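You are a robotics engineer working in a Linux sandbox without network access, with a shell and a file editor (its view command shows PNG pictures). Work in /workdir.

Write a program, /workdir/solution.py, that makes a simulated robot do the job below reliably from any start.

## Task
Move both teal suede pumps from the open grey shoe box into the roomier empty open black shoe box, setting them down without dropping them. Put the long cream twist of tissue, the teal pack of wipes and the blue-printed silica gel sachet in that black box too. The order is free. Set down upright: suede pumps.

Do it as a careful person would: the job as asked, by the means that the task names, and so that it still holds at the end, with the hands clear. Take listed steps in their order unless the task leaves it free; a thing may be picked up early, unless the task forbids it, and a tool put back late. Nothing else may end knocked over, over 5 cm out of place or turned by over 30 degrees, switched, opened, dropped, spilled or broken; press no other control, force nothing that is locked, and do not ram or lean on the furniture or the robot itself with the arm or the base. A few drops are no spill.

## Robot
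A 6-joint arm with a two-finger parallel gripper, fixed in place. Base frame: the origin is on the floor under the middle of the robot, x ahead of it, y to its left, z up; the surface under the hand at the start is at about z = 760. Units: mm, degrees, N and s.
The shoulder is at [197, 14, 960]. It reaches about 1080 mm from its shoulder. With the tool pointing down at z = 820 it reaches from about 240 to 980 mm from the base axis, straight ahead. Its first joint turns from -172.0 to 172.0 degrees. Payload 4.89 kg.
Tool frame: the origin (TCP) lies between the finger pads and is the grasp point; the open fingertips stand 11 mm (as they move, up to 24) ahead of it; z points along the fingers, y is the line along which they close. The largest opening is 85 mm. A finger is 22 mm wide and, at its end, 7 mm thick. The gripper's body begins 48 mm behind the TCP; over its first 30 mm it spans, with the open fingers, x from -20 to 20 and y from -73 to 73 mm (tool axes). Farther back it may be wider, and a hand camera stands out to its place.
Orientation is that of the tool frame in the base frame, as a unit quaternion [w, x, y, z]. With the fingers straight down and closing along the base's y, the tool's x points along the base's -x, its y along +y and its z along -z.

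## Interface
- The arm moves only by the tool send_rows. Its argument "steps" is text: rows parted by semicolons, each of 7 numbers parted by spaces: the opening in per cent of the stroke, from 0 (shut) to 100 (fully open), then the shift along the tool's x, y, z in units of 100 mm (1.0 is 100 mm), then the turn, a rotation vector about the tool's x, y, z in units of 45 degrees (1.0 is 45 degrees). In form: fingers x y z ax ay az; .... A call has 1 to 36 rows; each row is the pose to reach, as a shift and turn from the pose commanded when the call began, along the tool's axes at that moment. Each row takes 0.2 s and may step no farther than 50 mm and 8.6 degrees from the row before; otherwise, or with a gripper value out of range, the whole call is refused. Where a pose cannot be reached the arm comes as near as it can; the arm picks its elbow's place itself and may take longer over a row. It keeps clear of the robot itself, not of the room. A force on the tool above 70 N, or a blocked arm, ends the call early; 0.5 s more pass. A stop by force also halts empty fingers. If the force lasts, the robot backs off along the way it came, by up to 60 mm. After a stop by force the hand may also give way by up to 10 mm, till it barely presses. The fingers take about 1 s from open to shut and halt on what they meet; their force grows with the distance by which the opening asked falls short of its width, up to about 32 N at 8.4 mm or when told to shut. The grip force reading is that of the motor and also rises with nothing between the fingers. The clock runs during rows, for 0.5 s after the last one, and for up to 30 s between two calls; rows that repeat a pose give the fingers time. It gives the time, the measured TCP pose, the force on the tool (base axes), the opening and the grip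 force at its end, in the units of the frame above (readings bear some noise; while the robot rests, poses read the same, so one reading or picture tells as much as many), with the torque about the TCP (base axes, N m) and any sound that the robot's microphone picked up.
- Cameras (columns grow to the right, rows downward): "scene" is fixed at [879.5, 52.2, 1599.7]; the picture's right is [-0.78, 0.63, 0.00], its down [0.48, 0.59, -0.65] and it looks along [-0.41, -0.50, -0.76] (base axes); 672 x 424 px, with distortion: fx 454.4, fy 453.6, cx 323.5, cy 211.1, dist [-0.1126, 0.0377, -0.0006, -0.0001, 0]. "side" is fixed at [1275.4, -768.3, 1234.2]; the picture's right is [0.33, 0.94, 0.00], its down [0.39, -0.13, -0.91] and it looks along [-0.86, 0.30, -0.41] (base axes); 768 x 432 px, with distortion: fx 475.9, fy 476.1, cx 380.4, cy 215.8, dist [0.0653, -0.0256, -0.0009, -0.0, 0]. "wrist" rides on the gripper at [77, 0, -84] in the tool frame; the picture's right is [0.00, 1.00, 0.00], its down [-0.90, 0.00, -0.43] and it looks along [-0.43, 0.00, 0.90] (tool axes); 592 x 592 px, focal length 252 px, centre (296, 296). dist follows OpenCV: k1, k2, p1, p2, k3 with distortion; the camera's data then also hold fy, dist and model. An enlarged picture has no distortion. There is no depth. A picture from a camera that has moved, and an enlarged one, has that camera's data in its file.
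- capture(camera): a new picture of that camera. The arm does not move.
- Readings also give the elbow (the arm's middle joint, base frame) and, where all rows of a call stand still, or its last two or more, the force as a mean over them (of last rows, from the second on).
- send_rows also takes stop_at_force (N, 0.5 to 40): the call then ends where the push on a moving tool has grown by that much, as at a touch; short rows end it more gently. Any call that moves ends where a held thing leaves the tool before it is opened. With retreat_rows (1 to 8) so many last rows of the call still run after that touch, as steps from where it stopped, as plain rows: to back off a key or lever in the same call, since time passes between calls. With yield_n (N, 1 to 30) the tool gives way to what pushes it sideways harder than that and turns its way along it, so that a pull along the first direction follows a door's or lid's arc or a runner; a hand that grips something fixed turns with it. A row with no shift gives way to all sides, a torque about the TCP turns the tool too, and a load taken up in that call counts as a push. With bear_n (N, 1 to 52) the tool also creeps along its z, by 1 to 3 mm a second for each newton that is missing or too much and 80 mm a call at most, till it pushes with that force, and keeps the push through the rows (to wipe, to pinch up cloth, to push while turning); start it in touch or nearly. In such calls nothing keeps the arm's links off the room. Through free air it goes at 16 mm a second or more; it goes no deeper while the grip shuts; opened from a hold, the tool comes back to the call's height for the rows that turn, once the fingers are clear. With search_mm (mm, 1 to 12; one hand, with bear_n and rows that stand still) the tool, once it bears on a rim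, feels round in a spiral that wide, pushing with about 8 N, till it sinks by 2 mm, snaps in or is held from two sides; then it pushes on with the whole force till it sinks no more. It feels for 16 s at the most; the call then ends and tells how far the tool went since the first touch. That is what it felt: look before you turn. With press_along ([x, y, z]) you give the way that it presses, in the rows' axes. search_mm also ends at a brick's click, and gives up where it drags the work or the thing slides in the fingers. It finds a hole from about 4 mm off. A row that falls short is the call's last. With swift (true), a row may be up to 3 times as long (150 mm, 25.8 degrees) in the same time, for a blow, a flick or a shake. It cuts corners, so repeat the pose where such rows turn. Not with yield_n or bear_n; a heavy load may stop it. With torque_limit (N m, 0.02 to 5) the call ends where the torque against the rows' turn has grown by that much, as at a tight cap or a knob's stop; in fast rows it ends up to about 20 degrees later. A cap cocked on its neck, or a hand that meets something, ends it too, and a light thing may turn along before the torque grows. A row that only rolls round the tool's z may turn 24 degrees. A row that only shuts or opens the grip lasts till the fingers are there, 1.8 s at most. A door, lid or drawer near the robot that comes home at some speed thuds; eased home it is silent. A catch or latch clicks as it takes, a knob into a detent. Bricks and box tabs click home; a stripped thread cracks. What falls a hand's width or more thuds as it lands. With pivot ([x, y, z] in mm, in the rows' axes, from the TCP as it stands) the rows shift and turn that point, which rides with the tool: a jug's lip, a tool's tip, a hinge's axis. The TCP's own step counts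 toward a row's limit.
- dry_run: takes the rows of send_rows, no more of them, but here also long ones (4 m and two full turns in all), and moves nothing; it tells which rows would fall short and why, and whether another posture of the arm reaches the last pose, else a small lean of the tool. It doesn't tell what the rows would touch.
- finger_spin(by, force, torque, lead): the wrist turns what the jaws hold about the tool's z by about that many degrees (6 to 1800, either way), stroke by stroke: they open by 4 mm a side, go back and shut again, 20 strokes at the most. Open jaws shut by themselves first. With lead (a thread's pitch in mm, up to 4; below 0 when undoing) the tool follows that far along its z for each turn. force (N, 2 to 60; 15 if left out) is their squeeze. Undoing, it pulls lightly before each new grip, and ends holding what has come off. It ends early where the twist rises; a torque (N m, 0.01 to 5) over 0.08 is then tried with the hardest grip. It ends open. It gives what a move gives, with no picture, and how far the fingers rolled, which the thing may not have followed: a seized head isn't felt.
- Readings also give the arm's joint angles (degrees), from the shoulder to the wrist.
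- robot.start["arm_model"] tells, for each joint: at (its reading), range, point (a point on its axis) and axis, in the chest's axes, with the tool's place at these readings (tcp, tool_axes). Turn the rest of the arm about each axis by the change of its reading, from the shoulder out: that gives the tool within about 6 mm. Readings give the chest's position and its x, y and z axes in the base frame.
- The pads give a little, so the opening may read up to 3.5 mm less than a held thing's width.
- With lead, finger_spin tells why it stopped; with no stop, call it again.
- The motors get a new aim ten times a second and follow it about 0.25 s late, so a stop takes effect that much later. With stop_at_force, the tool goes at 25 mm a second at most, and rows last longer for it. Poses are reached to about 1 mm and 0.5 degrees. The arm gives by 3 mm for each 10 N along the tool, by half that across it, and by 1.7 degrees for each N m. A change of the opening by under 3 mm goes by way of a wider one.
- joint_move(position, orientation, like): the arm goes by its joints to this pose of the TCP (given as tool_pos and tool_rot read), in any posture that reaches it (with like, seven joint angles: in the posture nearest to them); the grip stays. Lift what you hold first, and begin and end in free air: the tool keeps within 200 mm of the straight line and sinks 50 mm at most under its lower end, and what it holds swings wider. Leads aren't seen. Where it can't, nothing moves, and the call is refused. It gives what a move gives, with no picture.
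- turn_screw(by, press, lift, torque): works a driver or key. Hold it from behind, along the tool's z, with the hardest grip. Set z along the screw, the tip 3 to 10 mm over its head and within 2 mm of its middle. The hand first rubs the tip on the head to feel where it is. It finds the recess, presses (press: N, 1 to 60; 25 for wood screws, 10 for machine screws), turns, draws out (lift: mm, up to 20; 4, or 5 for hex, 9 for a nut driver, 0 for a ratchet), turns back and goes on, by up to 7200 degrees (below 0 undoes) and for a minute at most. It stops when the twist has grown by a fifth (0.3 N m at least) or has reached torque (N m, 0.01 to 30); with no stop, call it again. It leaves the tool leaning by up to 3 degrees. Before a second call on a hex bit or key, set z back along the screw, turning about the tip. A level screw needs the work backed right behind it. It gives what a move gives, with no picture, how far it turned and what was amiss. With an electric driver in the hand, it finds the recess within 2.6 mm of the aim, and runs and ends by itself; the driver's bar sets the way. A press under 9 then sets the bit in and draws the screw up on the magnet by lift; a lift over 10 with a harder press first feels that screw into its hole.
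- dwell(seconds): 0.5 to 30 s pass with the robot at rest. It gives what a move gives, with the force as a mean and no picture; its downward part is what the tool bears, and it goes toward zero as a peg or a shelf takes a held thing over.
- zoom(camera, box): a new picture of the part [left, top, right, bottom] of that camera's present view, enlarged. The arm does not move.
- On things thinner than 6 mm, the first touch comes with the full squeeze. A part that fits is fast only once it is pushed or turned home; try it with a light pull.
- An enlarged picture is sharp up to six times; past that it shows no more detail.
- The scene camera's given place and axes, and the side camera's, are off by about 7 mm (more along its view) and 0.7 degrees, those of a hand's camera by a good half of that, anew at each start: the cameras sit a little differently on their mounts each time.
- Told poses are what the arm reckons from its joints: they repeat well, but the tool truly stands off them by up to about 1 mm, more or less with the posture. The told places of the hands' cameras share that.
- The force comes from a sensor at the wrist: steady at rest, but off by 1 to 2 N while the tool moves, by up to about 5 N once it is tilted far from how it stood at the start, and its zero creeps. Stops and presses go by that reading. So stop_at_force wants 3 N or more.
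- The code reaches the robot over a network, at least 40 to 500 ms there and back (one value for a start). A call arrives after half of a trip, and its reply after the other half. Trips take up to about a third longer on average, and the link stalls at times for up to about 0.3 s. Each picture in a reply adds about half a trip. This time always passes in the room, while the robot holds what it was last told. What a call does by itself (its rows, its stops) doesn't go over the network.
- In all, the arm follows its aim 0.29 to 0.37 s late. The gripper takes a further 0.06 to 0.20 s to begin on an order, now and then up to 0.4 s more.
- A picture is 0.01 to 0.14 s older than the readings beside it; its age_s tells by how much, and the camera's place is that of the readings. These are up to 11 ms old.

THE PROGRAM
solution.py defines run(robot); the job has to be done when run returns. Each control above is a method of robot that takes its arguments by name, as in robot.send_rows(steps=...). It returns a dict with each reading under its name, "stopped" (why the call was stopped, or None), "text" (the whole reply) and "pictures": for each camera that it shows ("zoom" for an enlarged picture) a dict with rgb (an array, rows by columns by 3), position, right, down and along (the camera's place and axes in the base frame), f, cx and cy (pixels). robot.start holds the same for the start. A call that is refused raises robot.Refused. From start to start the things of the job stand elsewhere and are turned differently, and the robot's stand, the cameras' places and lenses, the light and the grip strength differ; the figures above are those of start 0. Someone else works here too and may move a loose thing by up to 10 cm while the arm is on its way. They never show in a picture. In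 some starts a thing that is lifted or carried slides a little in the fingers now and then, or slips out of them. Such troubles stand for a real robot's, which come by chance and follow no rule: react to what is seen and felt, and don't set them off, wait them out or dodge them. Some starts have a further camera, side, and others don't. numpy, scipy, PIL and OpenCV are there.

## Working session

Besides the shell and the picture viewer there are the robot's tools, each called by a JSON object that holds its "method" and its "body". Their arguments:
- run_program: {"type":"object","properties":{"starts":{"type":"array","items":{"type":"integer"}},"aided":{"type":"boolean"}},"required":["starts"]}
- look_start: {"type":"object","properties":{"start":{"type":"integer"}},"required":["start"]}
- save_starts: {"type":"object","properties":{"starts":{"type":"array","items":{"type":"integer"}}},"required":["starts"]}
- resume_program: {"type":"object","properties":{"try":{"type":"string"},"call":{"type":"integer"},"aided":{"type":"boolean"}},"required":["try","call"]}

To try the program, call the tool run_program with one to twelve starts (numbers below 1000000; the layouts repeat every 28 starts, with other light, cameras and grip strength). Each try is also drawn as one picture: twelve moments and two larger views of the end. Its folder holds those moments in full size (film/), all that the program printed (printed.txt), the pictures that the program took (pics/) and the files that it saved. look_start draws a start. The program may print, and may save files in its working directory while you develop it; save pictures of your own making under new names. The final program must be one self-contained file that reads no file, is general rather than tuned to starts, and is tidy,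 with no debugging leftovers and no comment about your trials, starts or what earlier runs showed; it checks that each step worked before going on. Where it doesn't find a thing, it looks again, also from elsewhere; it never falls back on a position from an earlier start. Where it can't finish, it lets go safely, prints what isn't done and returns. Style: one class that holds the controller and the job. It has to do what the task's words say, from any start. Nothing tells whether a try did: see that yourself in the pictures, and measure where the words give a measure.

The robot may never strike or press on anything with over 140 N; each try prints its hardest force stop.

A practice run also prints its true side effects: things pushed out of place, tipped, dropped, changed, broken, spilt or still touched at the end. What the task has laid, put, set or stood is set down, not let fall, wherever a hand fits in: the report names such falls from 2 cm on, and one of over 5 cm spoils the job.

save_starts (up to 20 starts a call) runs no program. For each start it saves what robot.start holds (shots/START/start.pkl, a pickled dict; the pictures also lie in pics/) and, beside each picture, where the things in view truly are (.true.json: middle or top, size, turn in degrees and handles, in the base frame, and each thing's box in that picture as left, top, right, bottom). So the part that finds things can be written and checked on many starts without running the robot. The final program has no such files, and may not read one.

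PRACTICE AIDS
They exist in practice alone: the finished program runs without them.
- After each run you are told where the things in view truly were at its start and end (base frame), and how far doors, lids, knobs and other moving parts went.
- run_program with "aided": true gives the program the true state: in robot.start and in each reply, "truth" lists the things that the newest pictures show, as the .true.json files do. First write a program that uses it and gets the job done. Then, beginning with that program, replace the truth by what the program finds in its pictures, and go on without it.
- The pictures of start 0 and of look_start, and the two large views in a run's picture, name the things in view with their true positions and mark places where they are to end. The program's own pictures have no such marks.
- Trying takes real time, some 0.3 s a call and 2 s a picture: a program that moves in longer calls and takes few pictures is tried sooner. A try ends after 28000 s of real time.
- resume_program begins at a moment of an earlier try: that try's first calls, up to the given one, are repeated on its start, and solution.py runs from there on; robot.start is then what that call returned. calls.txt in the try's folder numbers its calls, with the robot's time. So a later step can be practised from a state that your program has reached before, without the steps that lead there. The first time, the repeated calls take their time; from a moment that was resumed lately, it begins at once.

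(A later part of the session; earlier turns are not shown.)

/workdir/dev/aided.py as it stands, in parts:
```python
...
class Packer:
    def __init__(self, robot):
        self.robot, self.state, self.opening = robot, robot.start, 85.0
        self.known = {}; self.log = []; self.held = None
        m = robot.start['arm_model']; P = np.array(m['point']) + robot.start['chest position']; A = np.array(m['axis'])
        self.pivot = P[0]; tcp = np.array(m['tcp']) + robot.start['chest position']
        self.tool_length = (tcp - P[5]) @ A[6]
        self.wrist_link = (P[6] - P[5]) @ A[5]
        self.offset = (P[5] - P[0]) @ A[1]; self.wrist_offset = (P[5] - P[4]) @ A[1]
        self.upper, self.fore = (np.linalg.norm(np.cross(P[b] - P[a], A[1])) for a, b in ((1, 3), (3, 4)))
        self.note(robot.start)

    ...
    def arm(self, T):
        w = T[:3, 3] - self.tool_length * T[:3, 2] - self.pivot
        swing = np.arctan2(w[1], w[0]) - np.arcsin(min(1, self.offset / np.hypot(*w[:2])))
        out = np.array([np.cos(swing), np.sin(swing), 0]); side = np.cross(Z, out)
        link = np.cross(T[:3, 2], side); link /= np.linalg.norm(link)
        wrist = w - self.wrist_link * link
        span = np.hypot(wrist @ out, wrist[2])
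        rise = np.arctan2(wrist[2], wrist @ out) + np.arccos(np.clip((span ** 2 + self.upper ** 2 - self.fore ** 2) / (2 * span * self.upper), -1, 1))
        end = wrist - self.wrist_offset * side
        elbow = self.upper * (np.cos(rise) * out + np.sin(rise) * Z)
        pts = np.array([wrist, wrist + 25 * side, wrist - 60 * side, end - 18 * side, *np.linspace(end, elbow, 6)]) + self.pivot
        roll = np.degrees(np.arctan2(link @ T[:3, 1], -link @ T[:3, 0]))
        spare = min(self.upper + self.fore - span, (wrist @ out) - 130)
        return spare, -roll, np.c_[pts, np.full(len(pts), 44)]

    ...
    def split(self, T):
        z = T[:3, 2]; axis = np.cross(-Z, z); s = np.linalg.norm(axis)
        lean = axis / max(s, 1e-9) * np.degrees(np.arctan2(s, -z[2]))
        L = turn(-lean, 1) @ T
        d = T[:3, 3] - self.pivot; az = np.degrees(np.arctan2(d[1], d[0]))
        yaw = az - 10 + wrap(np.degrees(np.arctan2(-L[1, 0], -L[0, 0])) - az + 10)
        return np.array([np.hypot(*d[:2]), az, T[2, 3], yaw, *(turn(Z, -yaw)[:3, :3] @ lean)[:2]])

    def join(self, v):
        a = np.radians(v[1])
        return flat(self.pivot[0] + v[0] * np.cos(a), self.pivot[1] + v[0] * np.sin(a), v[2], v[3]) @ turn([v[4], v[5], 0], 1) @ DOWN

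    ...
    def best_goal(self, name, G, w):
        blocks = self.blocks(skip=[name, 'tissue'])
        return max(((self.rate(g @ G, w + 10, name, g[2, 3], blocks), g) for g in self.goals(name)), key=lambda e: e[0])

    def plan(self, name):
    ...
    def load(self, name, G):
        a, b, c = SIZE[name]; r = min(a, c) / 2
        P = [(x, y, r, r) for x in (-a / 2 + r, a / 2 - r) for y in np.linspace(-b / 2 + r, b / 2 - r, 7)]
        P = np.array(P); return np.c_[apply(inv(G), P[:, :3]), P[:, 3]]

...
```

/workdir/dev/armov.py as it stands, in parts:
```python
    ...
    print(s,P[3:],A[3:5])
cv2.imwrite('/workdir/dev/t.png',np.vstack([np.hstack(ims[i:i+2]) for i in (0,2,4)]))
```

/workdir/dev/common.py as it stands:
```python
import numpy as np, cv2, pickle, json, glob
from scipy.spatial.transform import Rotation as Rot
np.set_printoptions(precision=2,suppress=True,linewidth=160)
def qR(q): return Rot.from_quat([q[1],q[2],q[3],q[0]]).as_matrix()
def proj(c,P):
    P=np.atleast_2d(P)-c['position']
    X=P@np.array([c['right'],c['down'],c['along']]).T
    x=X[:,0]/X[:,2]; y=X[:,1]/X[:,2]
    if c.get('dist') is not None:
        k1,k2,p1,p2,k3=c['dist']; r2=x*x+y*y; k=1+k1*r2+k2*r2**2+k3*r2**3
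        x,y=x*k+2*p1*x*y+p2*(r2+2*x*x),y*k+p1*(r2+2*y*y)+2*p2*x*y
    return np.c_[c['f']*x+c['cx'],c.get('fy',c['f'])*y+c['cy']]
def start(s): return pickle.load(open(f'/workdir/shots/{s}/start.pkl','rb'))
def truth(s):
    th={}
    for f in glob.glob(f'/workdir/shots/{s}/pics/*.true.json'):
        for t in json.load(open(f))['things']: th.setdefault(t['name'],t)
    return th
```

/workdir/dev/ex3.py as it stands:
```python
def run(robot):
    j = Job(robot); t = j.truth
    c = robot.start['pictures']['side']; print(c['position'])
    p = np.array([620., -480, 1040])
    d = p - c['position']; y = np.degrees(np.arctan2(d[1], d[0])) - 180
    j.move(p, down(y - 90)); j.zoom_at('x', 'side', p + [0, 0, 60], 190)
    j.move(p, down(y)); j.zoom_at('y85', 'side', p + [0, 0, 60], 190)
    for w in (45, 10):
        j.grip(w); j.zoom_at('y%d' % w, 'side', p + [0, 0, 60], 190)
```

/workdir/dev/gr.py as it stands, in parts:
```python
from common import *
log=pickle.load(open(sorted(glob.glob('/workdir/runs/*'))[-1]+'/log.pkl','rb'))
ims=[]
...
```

{"method": "run_program", "body": {"starts": [0], "aided": true}}

```text
start 0: the program crashed; ended at 6 s after 5 calls; force stops 0; side effects: none; picture: runs/007_start0/film.png
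truly, at the start (base frame, mm): left suede pump middle [572.0, -668.0, 803.0], turned 52.0 degrees; black shoe box top [777.0, -425.0, 762.0], turned -138.0 degrees; right suede pump middle [542.0, -718.0, 803.0], turned -128.0 degrees; tissue twist middle [226.0, -541.0, 777.0], turned -150.0 degrees; leather pump box middle [777.0, -425.0, 809.0], turned -138.0 degrees; sealed wipes pack middle [435.0, -238.0, 773.0], turned 2.0 degrees; silica gel sachet middle [618.0, -257.0, 762.0], turned 89.0 degrees; shoe box lid middle [320.0, -874.0, 1088.0], turned -135.0 degrees; packed size 39 shoe box middle [320.0, -874.0, 1073.0], turned -135.0 degrees; shoe box lid middle [311.0, -880.0, 998.0], turned -135.0 degrees; shoe box middle [311.0, -880.0, 983.0], turned -135.0 degrees; shoe box lid middle [310.0, -884.0, 909.0], turned -135.0 degrees; shoe box middle [310.0, -884.0, 893.0], turned -135.0 degrees; shoe box lid middle [305.0, -886.0, 819.0], turned -136.0 degrees
truly, at the end (base frame, mm): left suede pump middle [572.0, -668.0, 803.0], turned 52.0 degrees; black shoe box top [777.0, -425.0, 762.0], turned -138.0 degrees; right suede pump middle [542.0, -718.0, 803.0], turned -128.0 degrees; tissue twist middle [226.0, -541.0, 777.0], turned -150.0 degrees; leather pump box middle [777.0, -425.0, 809.0], turned -138.0 degrees; sealed wipes pack middle [435.0, -238.0, 773.0], turned 2.0 degrees; silica gel sachet middle [618.0, -257.0, 762.0], turned 89.0 degrees; shoe box middle [556.0, -694.0, 809.0], turned -131.0 degrees
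    2.6 [ 480. -400. 1100.] -> [479.8, -399.9, 1099.6] F [0.0, 0.3, 0.0] w 85.1 0.1 q6 -12/12  
===== sachet
plan sachet [ -996.4    12.  -1000.      0. ]
TROUBLE sachet no room
  T trouble silica gel sachet [618.0, -257.0, 762.0] 89.0 0 [760.0, 764.0]
{'name': 'silica gel sachet', 'centre': [618.0, -257.0, 762.0], 'size': [34.0, 36.0, 4.0], 'yaw': 89.0, 'tilt': 0, 'foot_top_z': [760.0, 764.0]}
===== left
Traceback (most recent call last):
  File "solution.py", line 280, in run
    Packer(robot).run()
    ~~~~~~~~~~~~~~~~~^^
  File "solution.py", line 270, in run
    if self.move(name): break
       ~~~~~~~~~^^^^^^
  File "solution.py", line 233, in move
    G, wide, w = self.plan(name); T = self.known[name]
                 ~~~~~~~~~^^^^^^
  File "solution.py", line 223, in plan
    best = max(out, key=lambda e: e[0]); print('plan', name, np.round(best[:4], 1))
ValueError: max() iterable argument is empty
```

```bash
cd /workdir; sed -i 's/self.wrist_link = (P\[6\] - P\[5\]) @ A\[5\]/self.wrist_link = abs((P[6] - P[5]) @ A[5])/; s/return spare, -roll,/return spare, roll,/' dev/aided.py; cd dev; cat > plantest.py <<'E'
from common import *
import aided as A, types
for s in range(28):
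    d=start(s); th=truth(s)
    d['truth']=[t for t in th.values()]
    o=np.array(th['left suede pump']['centre'][:2])-(572,-668)
    d['truth'].append(dict(name='shoe box',centre=[556+o[0],-694+o[1],809],size=[134,281,97],yaw=-131,foot_top_z=[760,857]))
    p=A.Packer(types.SimpleNamespace(start=d)); p.origin=o; p.toe=None
    import io,contextlib
    out=[]
    for n in ('sachet','left','right','tissue','wipes'):
        f=io.StringIO()
        with contextlib.redirect_stdout(f):
            try:
                G,wide,w=p.plan(n); sc,g=p.best_goal(n,G,w)
                if n=='left': p.toe=g[:3,1]
            except Exception as e: print('XX')
        out.append(' '.join(f.getvalue().replace('[',' ').replace(']',' ').split()[1:]))
        if n in('tissue','wipes'): del p.known[n]
    print(s,' | '.join(out))
E
python3 plantest.py
```

```text
0 sachet 15.6 12. 12. 0. | left 11.1 10.5 12. 3. | right 8.4 4.8 12. 0. | tissue 11.4 12. 7.8 0. | wipes 15.6 12. 12. 0.
1 sachet 15.6 12. 12. 0. | left 11.1 10.5 12. 3. | right 6.5 2.9 12. 0. | tissue 11.4 12. 7.8 0. | wipes 15.6 12. 12. 0.
2 sachet 15.6 12. 12. 0. | left 11.1 10.5 12. 3. | right 8.9 5.4 11.9 0. | tissue 11.4 12. 7.8 0. | wipes 15.6 12. 12. 0.
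3 sachet 15.6 12. 12. 0. | left 13.3 10.5 10.1 0. | right 6.9 4.8 7. 0. | tissue 11.4 12. 7.8 0. | wipes 15.6 12. 12. 0.
4 sachet 15.6 12. 12. 0. | left 11.1 10.5 12. 3. | right 8.4 4.8 12. 0. | tissue 11.4 12. 7.8 0. | wipes -2. -5.6 12. 0. XX
5 sachet 3.5 -0.1 12. 0. XX | left 11.1 10.5 12. 3. | right 9. 5.4 12. 0. | tissue 11.4 12. 7.8 0. | wipes 15.6 12. 12. 0.
6 sachet 15.6 12. 12. 0. | left 12.6 9. 12. 0. | right 9. 5.4 12. 0. | tissue 11.4 12. 7.8 0. | wipes 15.6 12. 12. 0.
7 sachet 15.6 12. 12. 0. | left 11.1 10.5 12. 3. | right 8.4 4.8 12. 0. | tissue 11.4 12. 7.8 0. | wipes 15.6 12. 12. 0.
8 sachet 15.6 12. 12. 0. | left 11.1 10.5 12. 3. | right 9. 5.4 12. 0. | tissue 11.4 12. 7.8 0. | wipes 15.6 12. 12. 0.
9 sachet 15.6 12. 12. 0. | left 12.6 11. 12. 2. | right 8.4 4.8 12. 0. | tissue 11.4 12. 7.8 0. | wipes 15.6 12. 12. 0.
10 sachet 15.6 12. 12. 0. | left 13.3 10.5 10.1 0. | right 6.9 4.8 7. 0. | tissue 11.4 12. 7.8 0. | wipes 15.6 12. 12. 0.
11 sachet 15.6 12. 12. 0. | left 12.6 9. 12. 0. | right 9. 5.4 12. 0. | tissue 11.4 12. 7.8 0. | wipes 15.6 12. 12. 0.
12 sachet 15.6 12. 12. 0. | left 8. 9.4 12. 5. | right 8.4 4.8 12. 0. | tissue 11.4 12. 7.8 0. | wipes 15.6 12. 12. 0.
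13 sachet 15.6 12. 12. 0. | left 11.1 10.5 12. 3. | right 9. 5.4 12. 0. | tissue 11.4 12. 7.8 0. | wipes 15.6 12. 12. 0.
14 sachet 15.6 12. 12. 0. | left 11.1 10.5 12. 3. | right 8.4 4.8 12. 0. | tissue 11.4 12. 7.8 0. | wipes 15.6 12. 12. 0.
15 sachet 15.6 12. 12. 0. | left 11.1 10.5 12. 3. | right 8.4 4.8 12. 0. | tissue 11.4 12. 7.8 0. | wipes 15.6 12. 12. 0.
16 sachet 15.6 12. 12. 0. | left 11.1 10.5 12. 3. | right 8.4 4.8 12. 0. | tissue 11.4 12. 7.8 0. | wipes 15.6 12. 12. 0.
17 sachet 15.6 12. 12. 0. | left 11.1 10.5 12. 3. | right 8.4 4.8 12. 0. | tissue 11.4 12. 7.8 0. | wipes 15.6 12. 12. 0.
18 sachet 15.6 12. 12. 0. | left 11.1 10.5 12. 3. | right 7.4 3.8 12. 0. | tissue 11.4 12. 7.8 0. | wipes 15.6 12. 12. 0.
19 sachet 15.5 12. 11.9 0. | left 12.6 11. 12. 2. | right 8.4 4.8 12. 0. | tissue 11.4 12. 7.8 0. | wipes 15.6 12. 12. 0.
20 sachet 15.6 12. 12. 0. | left 11.1 10.5 12. 3. | right 8.4 4.8 12. 0. | tissue 11.4 12. 7.8 0. | wipes 15.6 12. 12. 0.
21 sachet 15.6 12. 12. 0. | left 11.1 10.5 12. 3. | right 9. 5.4 12. 0. | tissue 11.4 12. 7.8 0. | wipes 15.6 12. 12. 0.
22 sachet 15.6 12. 12. 0. | left 11.1 10.5 12. 3. | right 9. 5.4 12. 0. | tissue 11.4 12. 7.8 0. | wipes 15.6 12. 12. 0.
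23 sachet 15.6 12. 12. 0. | left 11.1 10.5 12. 3. | right 8. 4.4 12. 0. | tissue 11.4 12. 7.8 0. | wipes 15.6 12. 12. 0.
24 sachet 15.6 12. 12. 0. | left 11.1 10.5 12. 3. | right 8. 4.4 12. 0. | tissue 11.4 12. 7.8 0. | wipes -1.7 -3.3 12. 2. XX
25 sachet 15.5 12. 11.9 0. | left 12.6 9. 12. 0. | right 9. 5.4 12. 0. | tissue 11.4 12. 7.8 0. | wipes 15.6 12. 12. 0.
26 sachet 15.6 12. 12. 0. | left 8. 9.4 12. 5. | right 9. 5.4 12. 0. | tissue 11.4 12. 7.8 0. | wipes 15.6 12. 12. 0.
27 sachet 15.6 12. 12. 0. | left 11.1 10.5 12. 3. | right 8.4 4.8 12. 0. | tissue 11.4 12. 7.8 0. | wipes 15.6 12. 12. 0.
```

```bash
cd /workdir; cp dev/aided.py solution.py
```

```text
(no output)
```

{"method": "run_program", "body": {"starts": [0], "aided": true}}

```text
start 0: the program ran to its end; ended at 226 s after 103 calls; force stops 0; side effects: none; picture: runs/008_start0/film.png
truly, at the start (base frame, mm): left suede pump middle [572.0, -668.0, 803.0], turned 52.0 degrees; black shoe box top [777.0, -425.0, 762.0], turned -138.0 degrees; right suede pump middle [542.0, -718.0, 803.0], turned -128.0 degrees; tissue twist middle [226.0, -541.0, 777.0], turned -150.0 degrees; leather pump box middle [777.0, -425.0, 809.0], turned -138.0 degrees; sealed wipes pack middle [435.0, -238.0, 773.0], turned 2.0 degrees; silica gel sachet middle [618.0, -257.0, 762.0], turned 89.0 degrees; shoe box lid middle [320.0, -874.0, 1088.0], turned -135.0 degrees; packed size 39 shoe box middle [320.0, -874.0, 1073.0], turned -135.0 degrees; shoe box lid middle [311.0, -880.0, 998.0], turned -135.0 degrees; shoe box middle [311.0, -880.0, 983.0], turned -135.0 degrees; shoe box lid middle [310.0, -884.0, 909.0], turned -135.0 degrees; shoe box middle [310.0, -884.0, 893.0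], turned -135.0 degrees; shoe box lid middle [305.0, -886.0, 819.0], turned -136.0 degrees
truly, at the end (base frame, mm): left suede pump middle [809.0, -399.0, 803.0], turned 39.0 degrees; black shoe box top [777.0, -425.0, 762.0], turned -137.0 degrees; right suede pump middle [746.0, -452.0, 803.0], turned -139.0 degrees; tissue twist middle [823.0, -423.0, 808.0], turned -54.0 degrees; leather pump box middle [777.0, -425.0, 809.0], turned -137.0 degrees; sealed wipes pack middle [759.0, -443.0, 801.0], turned 44.0 degrees; silica gel sachet middle [723.0, -413.0, 764.0], turned -138.0 degrees; shoe box lid middle [923.0, -282.0, 909.0], turned -136.0 degrees; shoe box middle [923.0, -282.0, 893.0], turned -135.0 degrees; shoe box lid middle [923.0, -279.0, 819.0], turned -136.0 degrees; shoe box middle [923.0, -279.0, 804.0], turned -136.0 degrees; bottle cap middle [813.0, -694.0, 877.0], turned -135.0 degrees; pen middle [882.0, -609.0, 764.0], turned -137.0 degrees; small bottle middle [813.0, -694.0, 821.0], turned -135.0 degrees; hang tag middle [978.0, -550.0, 789.0], turned -178.0 degrees; polishing rag middle [713.0, -681.0, 764.0], its own corners [[636.0, -642.0, 766.0], [675.0, -603.0, 766.0], [781.0, -720.0, 784.0], [747.0, -753.0, 772.0]], 34% lying open
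ft suede pump [809.0, -399.0, 803.0] 39.0 0 [762.0, 844.0]
  T shut right suede pump [746.0, -452.0, 803.0] -139.0 0 [762.0, 844.0]
  T shut sealed wipes pack [435.0, -238.0, 773.0] 2.0 0 [760.0, 786.0]
    200.7 [ 435.  -238.   902.5] -> [434.3, -236.9, 902.9] F [-0.3, 0.4, -0.3] w 65.1 31.7 q6 -52/-51  
  T up left suede pump [809.0, -399.0, 803.0] 39.0 0 [762.0, 844.0]
  T up right suede pump [746.0, -452.0, 803.0] -139.0 0 [762.0, 844.0]
  T up sealed wipes pack [434.0, -237.0, 892.0] 2.0 1 [878.0, 905.0]
    207.6 [ 758.7 -442.   902.5] -> [759.9, -441.7, 903.8] F [-0.3, -0.4, 0.2] w 65.1 32.1 q6 -85/-85  
  T arrived leather pump box [777.0, -425.0, 809.0] -137.0 0 [760.0, 857.0]
  T arrived sealed wipes pack [760.0, -441.0, 893.0] 43.0 1 [879.0, 907.0]
goal [ 758.7 -442.   792. ] 133 12.0
    209.2 [ 758.7 -442.   902.5] -> [758.1, -441.7, 902.5] F [0.1, -0.1, 0.2] w 65.1 31.9 q6 -84/-85  
    213.2 [ 758.7 -442.   831.5] -> [758.9, -441.9, 831.5] F [-0.4, 0.1, 1.1] w 65.1 31.6 q6 -85/-85  
    216.7 [ 758.7 -442.   800.5] -> [759.0, -442.5, 814.8] F [0.1, -1.0, 1.0] w 65.1 31.7 q6 -85/-85 stopped in row 13: the force on the tool changed by as much as was asked; the commanded pose now lies on the row's line, as far along as the tool got ["stopped in row 13: the force on the tool changed by as much as was asked; the commanded pose now lies on the row's line, as far along as the tool got"]
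contact at -0.696726361945025
  T down sealed wipes pack [759.0, -442.0, 804.0] 43.0 0 [790.0, 817.0]
    218.7 [ 759.  -442.5  814.8] -> [759.1, -442.4, 814.8] F [0.0, 0.3, 0.8] w 76.3 0.0 q6 -84/-85  ['mean force: [-0.23, 0.11, 0.64]']
    221.2 [ 758.7 -442.   902.5] -> [758.2, -441.7, 902.9] F [0.2, -0.4, 0.1] w 76.3 0.0 q6 -85/-85  
  T left left suede pump [809.0, -399.0, 803.0] 39.0 0 [762.0, 844.0]
  T left right suede pump [746.0, -452.0, 803.0] -139.0 0 [762.0, 844.0]
  T left leather pump box [777.0, -425.0, 809.0] -137.0 0 [760.0, 857.0]
  T left sealed wipes pack [759.0, -443.0, 801.0] 44.0 7 [781.0, 822.0]
    225.3 [ 714.8 -391.  1020. ] -> [715.4, -391.6, 1020.1] F [0.2, -0.4, 0.6] w 85.1 0.1 q6 -1/-1  
  T end left suede pump [809.0, -399.0, 803.0] 39.0 0 [762.0, 844.0]
  T end right suede pump [746.0, -452.0, 803.0] -139.0 0 [762.0, 844.0]
  T end tissue twist [823.0, -423.0, 808.0] -54.0 19 [766.0, 851.0]
  T end sealed wipes pack [759.0, -443.0, 801.0] 44.0 7 [781.0, 822.0]
  T end silica gel sachet [723.0, -413.0, 764.0] -138.0 0 [762.0, 766.0]
```

```bash
cd /workdir; cat > dev/show.sh <<'E'
#!/bin/bash
sed -e 's/\["stopped in row.*//; s/: the force on the tool changed by as much.*/ TOUCH/; s/\[.mean force: /mf/; s/ suede pump//; s/q6 [-0-9]*\/[-0-9]*//; s/  */ /g' $1/printed.txt | cut -c1-${2:-170}
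E
chmod +x dev/show.sh; dev/show.sh runs/008_start0 | head -128
```

```text
 2.6 [ 480. -400. 1100.] -> [480.2, -400.0, 1099.9] F [0.0, 0.1, 0.1] w 85.1 0.1 
===== sachet
plan sachet [15.6 12. 12. 0. ]
 6.1 [ 618. -257. 912.8] -> [619.0, -257.2, 912.6] F [0.0, 0.1, 0.0] w 85.1 0.1 
 T over silica gel sachet [618.0, -257.0, 762.0] 89.0 0 [760.0, 764.0]
 8.1 [ 619. -257.2 912.6] -> [618.8, -257.5, 912.9] F [-0.4, -0.1, 0.6] w 54.3 0.1 mf[-0.25, 0.03, 0.51]']
 13.0 [ 618. -257. 813.8] -> [618.7, -257.1, 813.9] F [0.2, 0.0, 0.4] w 54.3 0.1 
 15.2 [ 618. -257. 786.8] -> [617.2, -257.1, 786.8] F [0.1, -0.1, 0.3] w 54.3 0.1 
 17.8 [ 618. -257. 774.8] -> [618.0, -256.8, 781.1] F [0.0, -0.3, 1.4] w 54.3 0.0 stopped in row 9 TOUCH
 18.9 [ 618. -256.8 784.6] -> [617.8, -256.3, 784.2] F [0.1, -0.3, 0.2] w 54.3 0.1 
 21.2 [ 617.8 -256.3 784.2] -> [617.8, -256.3, 784.1] F [-0.2, 0.1, 0.4] w 36.1 31.5 mf[0.05, -0.1, 0.12]']
 22.6 [ 617.8 -256.3 784.1] -> [617.8, -256.3, 784.1] F [0.3, -0.2, 0.3] w 36.1 31.4 mf[0.05, -0.05, 0.07]']
 T shut left [572.0, -668.0, 803.0] 52.0 0 [762.0, 844.0]
 T shut right [542.0, -718.0, 803.0] -128.0 0 [762.0, 844.0]
 T shut silica gel sachet [618.0, -257.0, 762.0] 89.0 0 [760.0, 764.0]
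 26.0 [ 618. -257. 902.8] -> [618.1, -257.6, 902.8] F [0.3, -0.2, 0.1] w 36.1 31.0 
 T up left [572.0, -668.0, 803.0] 52.0 0 [762.0, 844.0]
 T up right [542.0, -718.0, 803.0] -128.0 0 [762.0, 844.0]
 T up silica gel sachet [618.0, -259.0, 881.0] 89.0 0 [879.0, 883.0]
 34.8 [ 722.4 -413.6 912.6] -> [721.7, -414.5, 913.7] F [-0.3, -0.4, 0.2] w 36.1 31.5 
 36.0 [ 722.4 -413.6 902.8] -> [721.9, -413.0, 902.5] F [0.0, -0.2, 0.7] w 36.1 30.4 
 T arrived leather pump box [777.0, -425.0, 809.0] -138.0 0 [760.0, 857.0]
 T arrived silica gel sachet [722.0, -412.0, 880.0] -138.0 0 [878.0, 882.0]
goal [ 722.4 -413.6 762. ] -138 12.0
 37.6 [ 722.4 -413.6 902.8] -> [722.6, -413.4, 902.5] F [0.0, -0.1, 0.8] w 36.1 31.0 
 42.8 [ 722.4 -413.6 801.8] -> [723.1, -414.1, 801.4] F [0.1, -0.1, 0.8] w 36.1 31.5 
 46.3 [ 722.4 -413.6 770.8] -> [722.5, -413.9, 787.0] F [-0.3, -0.2, 0.9] w 36.1 30.9 stopped in row 13 TOUCH
contact at 1.162212769486473
 T down silica gel sachet [723.0, -413.0, 764.0] -138.0 0 [762.0, 767.0]
 48.8 [ 722.5 -413.9 787. ] -> [722.5, -414.0, 787.0] F [-0.4, 0.1, 0.6] w 44.0 0.0 mf[-0.34, -0.09, 0.65]']
 51.7 [ 722.4 -413.6 902.8] -> [722.7, -413.8, 902.7] F [0.0, -0.4, -0.3] w 44.0 0.0 
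 T left left [572.0, -668.0, 803.0] 52.0 0 [762.0, 844.0]
 T left right [542.0, -718.0, 803.0] -128.0 0 [762.0, 844.0]
 T left leather pump box [777.0, -425.0, 809.0] -137.0 0 [760.0, 857.0]
 T left silica gel sachet [723.0, -413.0, 764.0] -138.0 0 [762.0, 766.0]
===== left
plan left [11.1 10.5 12. 3. ]
 56.3 [ 617.9 -742.8 959.5] -> [617.5, -742.8, 959.6] F [0.6, 0.3, 0.3] w 44.0 0.0 
 T over left [572.0, -668.0, 803.0] 52.0 0 [762.0, 844.0]
 58.1 [ 617.5 -742.8 959.6] -> [617.6, -742.6, 959.6] F [-0.4, -0.1, 0.5] w 26.0 0.0 mf[0.04, 0.2, 0.45]']
 63.0 [ 617.9 -742.8 862.5] -> [617.4, -742.6, 862.0] F [0.0, 0.3, 0.4] w 26.0 0.0 
 65.1 [ 617.9 -742.8 832.5] -> [617.5, -742.7, 833.7] F [0.6, -0.6, 0.7] w 26.0 0.1 
 66.8 [ 617.5 -742.7 833.7] -> [617.3, -742.8, 833.9] F [-1.4, -0.8, 2.7] w 6.4 31.7 mf[-0.56, -0.19, 1.54]']
 68.3 [ 617.3 -742.8 833.9] -> [617.4, -742.7, 833.9] F [-1.0, -0.7, 2.8] w 6.4 32.2 mf[-1.1, -0.83, 2.87]']
 T shut left [577.0, -666.0, 804.0] 48.0 2 [761.0, 846.0]
 T shut right [545.0, -714.0, 803.0] -131.0 0 [762.0, 844.0]
 71.8 [ 617.9 -742.8 949.5] -> [618.4, -743.5, 948.6] F [-0.1, 0.0, -1.6] w 6.8 31.7 
 T up left [578.0, -666.0, 918.0] 48.0 3 [875.0, 961.0]
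 T up right [545.0, -714.0, 803.0] -131.0 0 [762.0, 844.0]
 78.8 [ 838.4 -480.1 949.5] -> [838.3, -480.1, 948.5] F [-0.3, -0.4, -1.2] w 6.8 31.4 
 T arrived left [811.0, -398.0, 917.0] 39.0 3 [874.0, 960.0]
 T arrived leather pump box [777.0, -425.0, 809.0] -137.0 0 [760.0, 857.0]
goal [ 804.8 -399.1 762. ] 43 12.0
 80.4 [ 838.4 -480.1 949.5] -> [838.6, -480.3, 949.7] F [-0.1, 0.0, -1.6] w 6.8 31.4 
 85.7 [ 838.4 -480.1 848.5] -> [838.5, -480.2, 848.6] F [-0.1, 0.0, -1.8] w 6.8 31.5 
 89.1 [ 838.4 -480.1 817.5] -> [838.4, -480.9, 834.7] F [0.2, 0.0, -1.2] w 6.8 31.5 stopped in row 13 TOUCH
contact at 2.6426405893629408
 T down left [810.0, -398.0, 804.0] 39.0 3 [761.0, 848.0]
 91.1 [ 838.4 -480.9 834.7] -> [837.7, -480.3, 835.0] F [0.3, 0.5, 0.5] w 22.9 0.1 mf[0.3, 0.14, 0.05]']
 94.0 [ 838.4 -480.1 949.5] -> [838.8, -479.9, 949.0] F [0.5, -0.2, -0.5] w 22.9 0.0 
 T left left [809.0, -399.0, 803.0] 39.0 0 [762.0, 844.0]
 T left right [545.0, -714.0, 803.0] -131.0 0 [762.0, 844.0]
 T left leather pump box [777.0, -425.0, 809.0] -137.0 0 [760.0, 857.0]
===== right
plan right [ 9.6 6. 12. 0. ]
 97.9 [ 493.2 -642.5 957.5] -> [493.4, -642.8, 958.3] F [0.6, 0.4, 0.3] w 22.9 0.1 
 T over right [545.0, -714.0, 803.0] -131.0 0 [762.0, 844.0]
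 100.1 [ 493.4 -642.8 958.3] -> [493.5, -642.8, 958.5] F [0.8, 0.2, 0.5] w 26.0 0.0 mf[0.22, 0.41, 0.43]']
 105.0 [ 493.2 -642.5 860.5] -> [493.4, -642.1, 860.6] F [-0.1, 0.2, 0.8] w 26.0 0.1 
 107.3 [ 493.2 -642.5 830.5] -> [493.6, -642.3, 830.2] F [-0.2, 0.0, 0.8] w 26.0 0.0 
 109.1 [ 493.6 -642.3 830.2] -> [493.7, -642.3, 831.1] F [0.5, -0.4, 1.5] w 6.4 31.1 mf[0.31, -0.11, 1.77]']
 110.4 [ 493.7 -642.3 831.1] -> [493.6, -642.2, 831.1] F [0.8, -0.3, 2.1] w 6.4 30.9 mf[0.16, 0.21, 2.43]']
 T shut left [809.0, -399.0, 803.0] 39.0 0 [762.0, 844.0]
 T shut right [543.0, -715.0, 804.0] -133.0 1 [762.0, 845.0]
 113.9 [ 493.2 -642.5 947.5] -> [493.0, -642.9, 946.6] F [0.1, 0.3, -1.8] w 6.4 31.3 
 T up left [809.0, -399.0, 803.0] 39.0 0 [762.0, 844.0]
 T up right [542.0, -716.0, 918.0] -133.0 1 [876.0, 961.0]
 120.0 [ 705.2 -374.4 947.5] -> [706.5, -375.3, 948.0] F [0.4, 0.1, -0.8] w 6.4 31.7 
 T arrived right [747.0, -453.0, 920.0] -139.0 1 [878.0, 962.0]
 T arrived leather pump box [777.0, -425.0, 809.0] -137.0 0 [760.0, 857.0]
goal [ 749.2 -450.9 762. ] -137 12.0
 121.7 [ 705.2 -374.4 947.5] -> [705.0, -374.0, 947.8] F [0.5, -0.3, -1.2] w 6.4 32.0 
 126.9 [ 705.2 -374.4 846.5] -> [705.5, -374.3, 846.5] F [0.1, 0.0, -1.2] w 6.4 31.1 
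 130.7 [ 705.2 -374.4 815.5] -> [705.2, -374.6, 831.0] F [-0.2, 0.4, -0.4] w 6.4 31.6 stopped in row 15 TOUCH
contact at 0.950627024148389
 T down right [746.0, -452.0, 803.0] -139.0 1 [762.0, 845.0]
 132.8 [ 705.2 -374.6 831. ] -> [705.1, -374.7, 830.6] F [0.2, 0.1, 0.1] w 22.9 0.1 mf[0.04, 0.14, 0.39]']
 135.7 [ 705.2 -374.4 947.5] -> [704.3, -374.2, 947.7] F [0.0, 0.4, 0.6] w 22.9 0.0 
 T left left [809.0, -399.0, 803.0] 39.0 0 [762.0, 844.0]
 T left right [746.0, -452.0, 803.0] -139.0 0 [762.0, 844.0]
 T left leather pump box [777.0, -425.0, 809.0] -137.0 0 [760.0, 857.0]
===== tissue
plan tissue [11.4 12. 7.8 0. ]
 140.3 [ 226. -541. 918.4] -> [226.7, -540.8, 920.9] F [0.2, -0.1, 0.7] w 22.9 0.1 
 T over tissue twist [226.0, -541.0, 777.0] -150.0 0 [760.0, 794.0]
 142.6 [ 226.7 -540.8 920.9] -> [226.7, -540.8, 920.6] F [0.2, -0.2, 0.7] w 52.8 0.0 mf[0.09, -0.04, 0.75]']
 147.6 [ 226. -541. 819.4] -> [225.2, -541.0, 819.5] F [-0.2, 0.1, 1.1] w 52.8 0.0 
 149.9 [ 226. -541. 789.4] -> [226.2, -540.8, 789.4] F [0.2, -0.2, 1.0] w 52.8 0.1 
 151.7 [ 226.2 -540.8 789.4] -> [226.5, -541.2, 789.5] F [0.5, -0.1, 1.0] w 31.7 31.7 mf[0.21, 0.08, 0.85]']
 153.0 [ 226.5 -541.2 789.5] -> [226.4, -541.2, 789.5] F [0.3, 0.1, 0.9] w 31.7 32.0 mf[0.28, 0.1, 0.85]']
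 T shut left [809.0, -399.0, 803.0] 39.0 0 [762.0, 844.0]
 T shut right [746.0, -452.0, 803.0] -139.0 0 [762.0, 844.0]
 T shut tissue twist [226.0, -541.0, 777.0] -150.0 2 [760.0, 795.0]
 156.5 [ 226. -541. 908.4] -> [225.8, -540.2, 908.3] F [0.0, 0.2, 0.3] w 31.7 32.2 
 T up left [809.0, -399.0, 803.0] 39.0 0 [762.0, 844.0]
 T up right [746.0, -452.0, 803.0] -139.0 0 [762.0, 844.0]
 T up tissue twist [226.0, -540.0, 896.0] -150.0 2 [878.0, 914.0]
 165.2 [ 792.8 -413.2 945.8] -> [792.5, -414.6, 946.2] F [0.5, -0.2, 0.1] w 31.7 32.0 
 166.8 [ 818.6 -427.8 907.2] -> [818.6, -427.4, 908.0] F [0.2, 0.1, 0.3] w 31.7 32.3 
 T arrived tissue twist [822.0, -429.0, 896.0] -49.0 18 [856.0, 935.0]
 T arrived leather pump box [777.0, -425.0, 809.0] -137.0 0 [760.0, 857.0]
goal [ 826.7 -430.6 792. ] 43 7.793842406893603
 168.7 [ 818.6 -427.8 907.2] -> [818.3, -427.5, 906.6] F [0.3, -0.1, 0.5] w 31.7 31.6 
 172.6 [ 818.6 -427.8 836.2] -> [818.4, -428.0, 836.2] F [0.3, -0.1, 0.7] w 31.7 31.8 
 175.7 [ 818.6 -427.8 805.2] -> [818.3, -427.8, 824.1] F [0.4, 0.2, 1.5] w 31.7 32.4 stopped in row 11 TOUCH
contact at 3.9587639817465288
 T down tissue twist [822.0, -429.0, 812.0] -49.0 18 [773.0, 852.0]
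 177.5 [ 818.3 -427.8 824.1] -> [818.3, -427.8, 824.1] F [0.5, 0.2, 0.5] w 43.1 0.1 mf[0.23, -0.04, 0.94]']
 179.9 [ 818.6 -427.8 907.2] -> [818.7, -428.2, 907.3] F [0.5, 0.0, 0.7] w 43.1 0.0 
 T left left [809.0, -399.0, 803.0] 39.0 0 [762.0, 844.0]
 T left right [746.0, -452.0, 803.0] -139.0 0 [762.0, 844.0]
 T left tissue twist [823.0, -426.0, 809.0] -49.0 19 [767.0, 851.0]
 T left leather pump box [777.0, -425.0, 809.0] -137.0 0 [760.0, 857.0]
===== wipes
plan wipes [15.6 12. 12. 0. ]
 183.9 [ 435. -238. 912.5] -> [435.7, -237.1, 911.1] F [0.3, -0.4, 0.4] w 43.1 0.1 
 T over sealed wipes pack [435.0, -238.0, 773.0] 2.0 0 [760.0, 786.0]
 186.2 [ 435.7 -237.1 911.1] -> [435.8, -237.0, 911.0] F [0.6, -0.2, 1.1] w 84.7 0.0 mf[0.39, -0.38, 1.01]']
```

View /workdir/runs/008_start0/film.png

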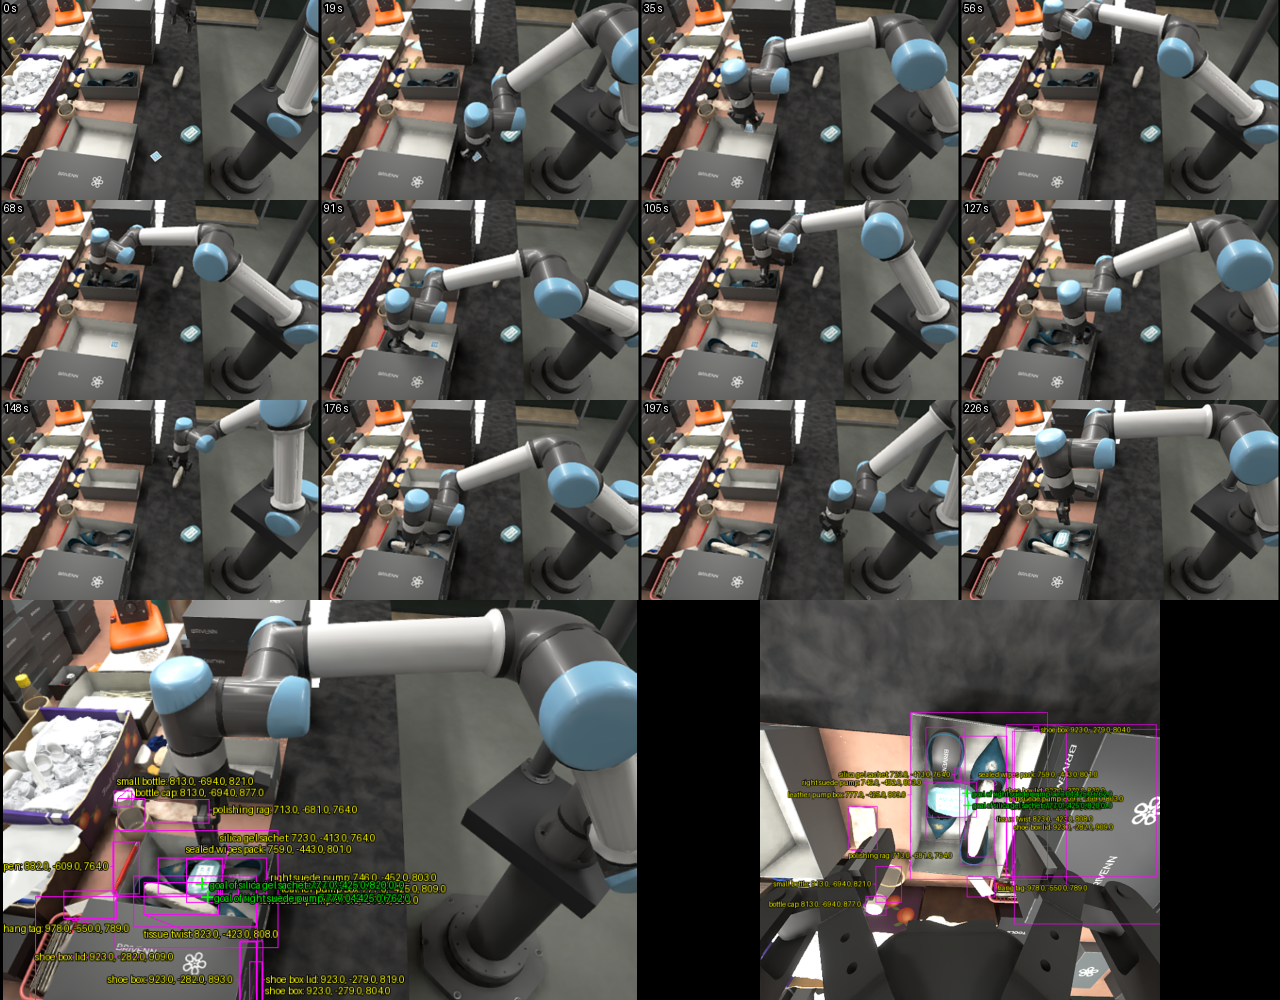

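```bash
cd /workdir; cat > dev/logtile.py <<'E'
import sys; from common import *
log=pickle.load(open(sys.argv[1]+'/log.pkl','rb')); size=int(sys.argv[2]); cols=int(sys.argv[3])
sel=sys.argv[4:]; ims=[]
for i,(n,T,r) in enumerate(log):
    if sel and not(str(i) in sel or n in sel): continue
    im=list(r['pictures'].values())[0]['rgb'][:,:,::-1]; k=size/max(im.shape); im=cv2.resize(im,None,fx=k,fy=k,interpolation=cv2.INTER_AREA)
    im=cv2.copyMakeBorder(im,0,size-im.shape[0],0,size-im.shape[1],0)
    cv2.putText(im,f'{i} {n}',(5,18),0,0.6,(0,255,255),1); ims.append(im)
while len(ims)%cols: ims.append(np.zeros_like(ims[0]))
cv2.imwrite('/workdir/dev/t.png',np.vstack([np.hstack(ims[i:i+cols]) for i in range(0,len(ims),cols)]))
E
cd dev; python3 logtile.py ../runs/008_start0 400 5 over arrived left
```

```text
(no output)
```

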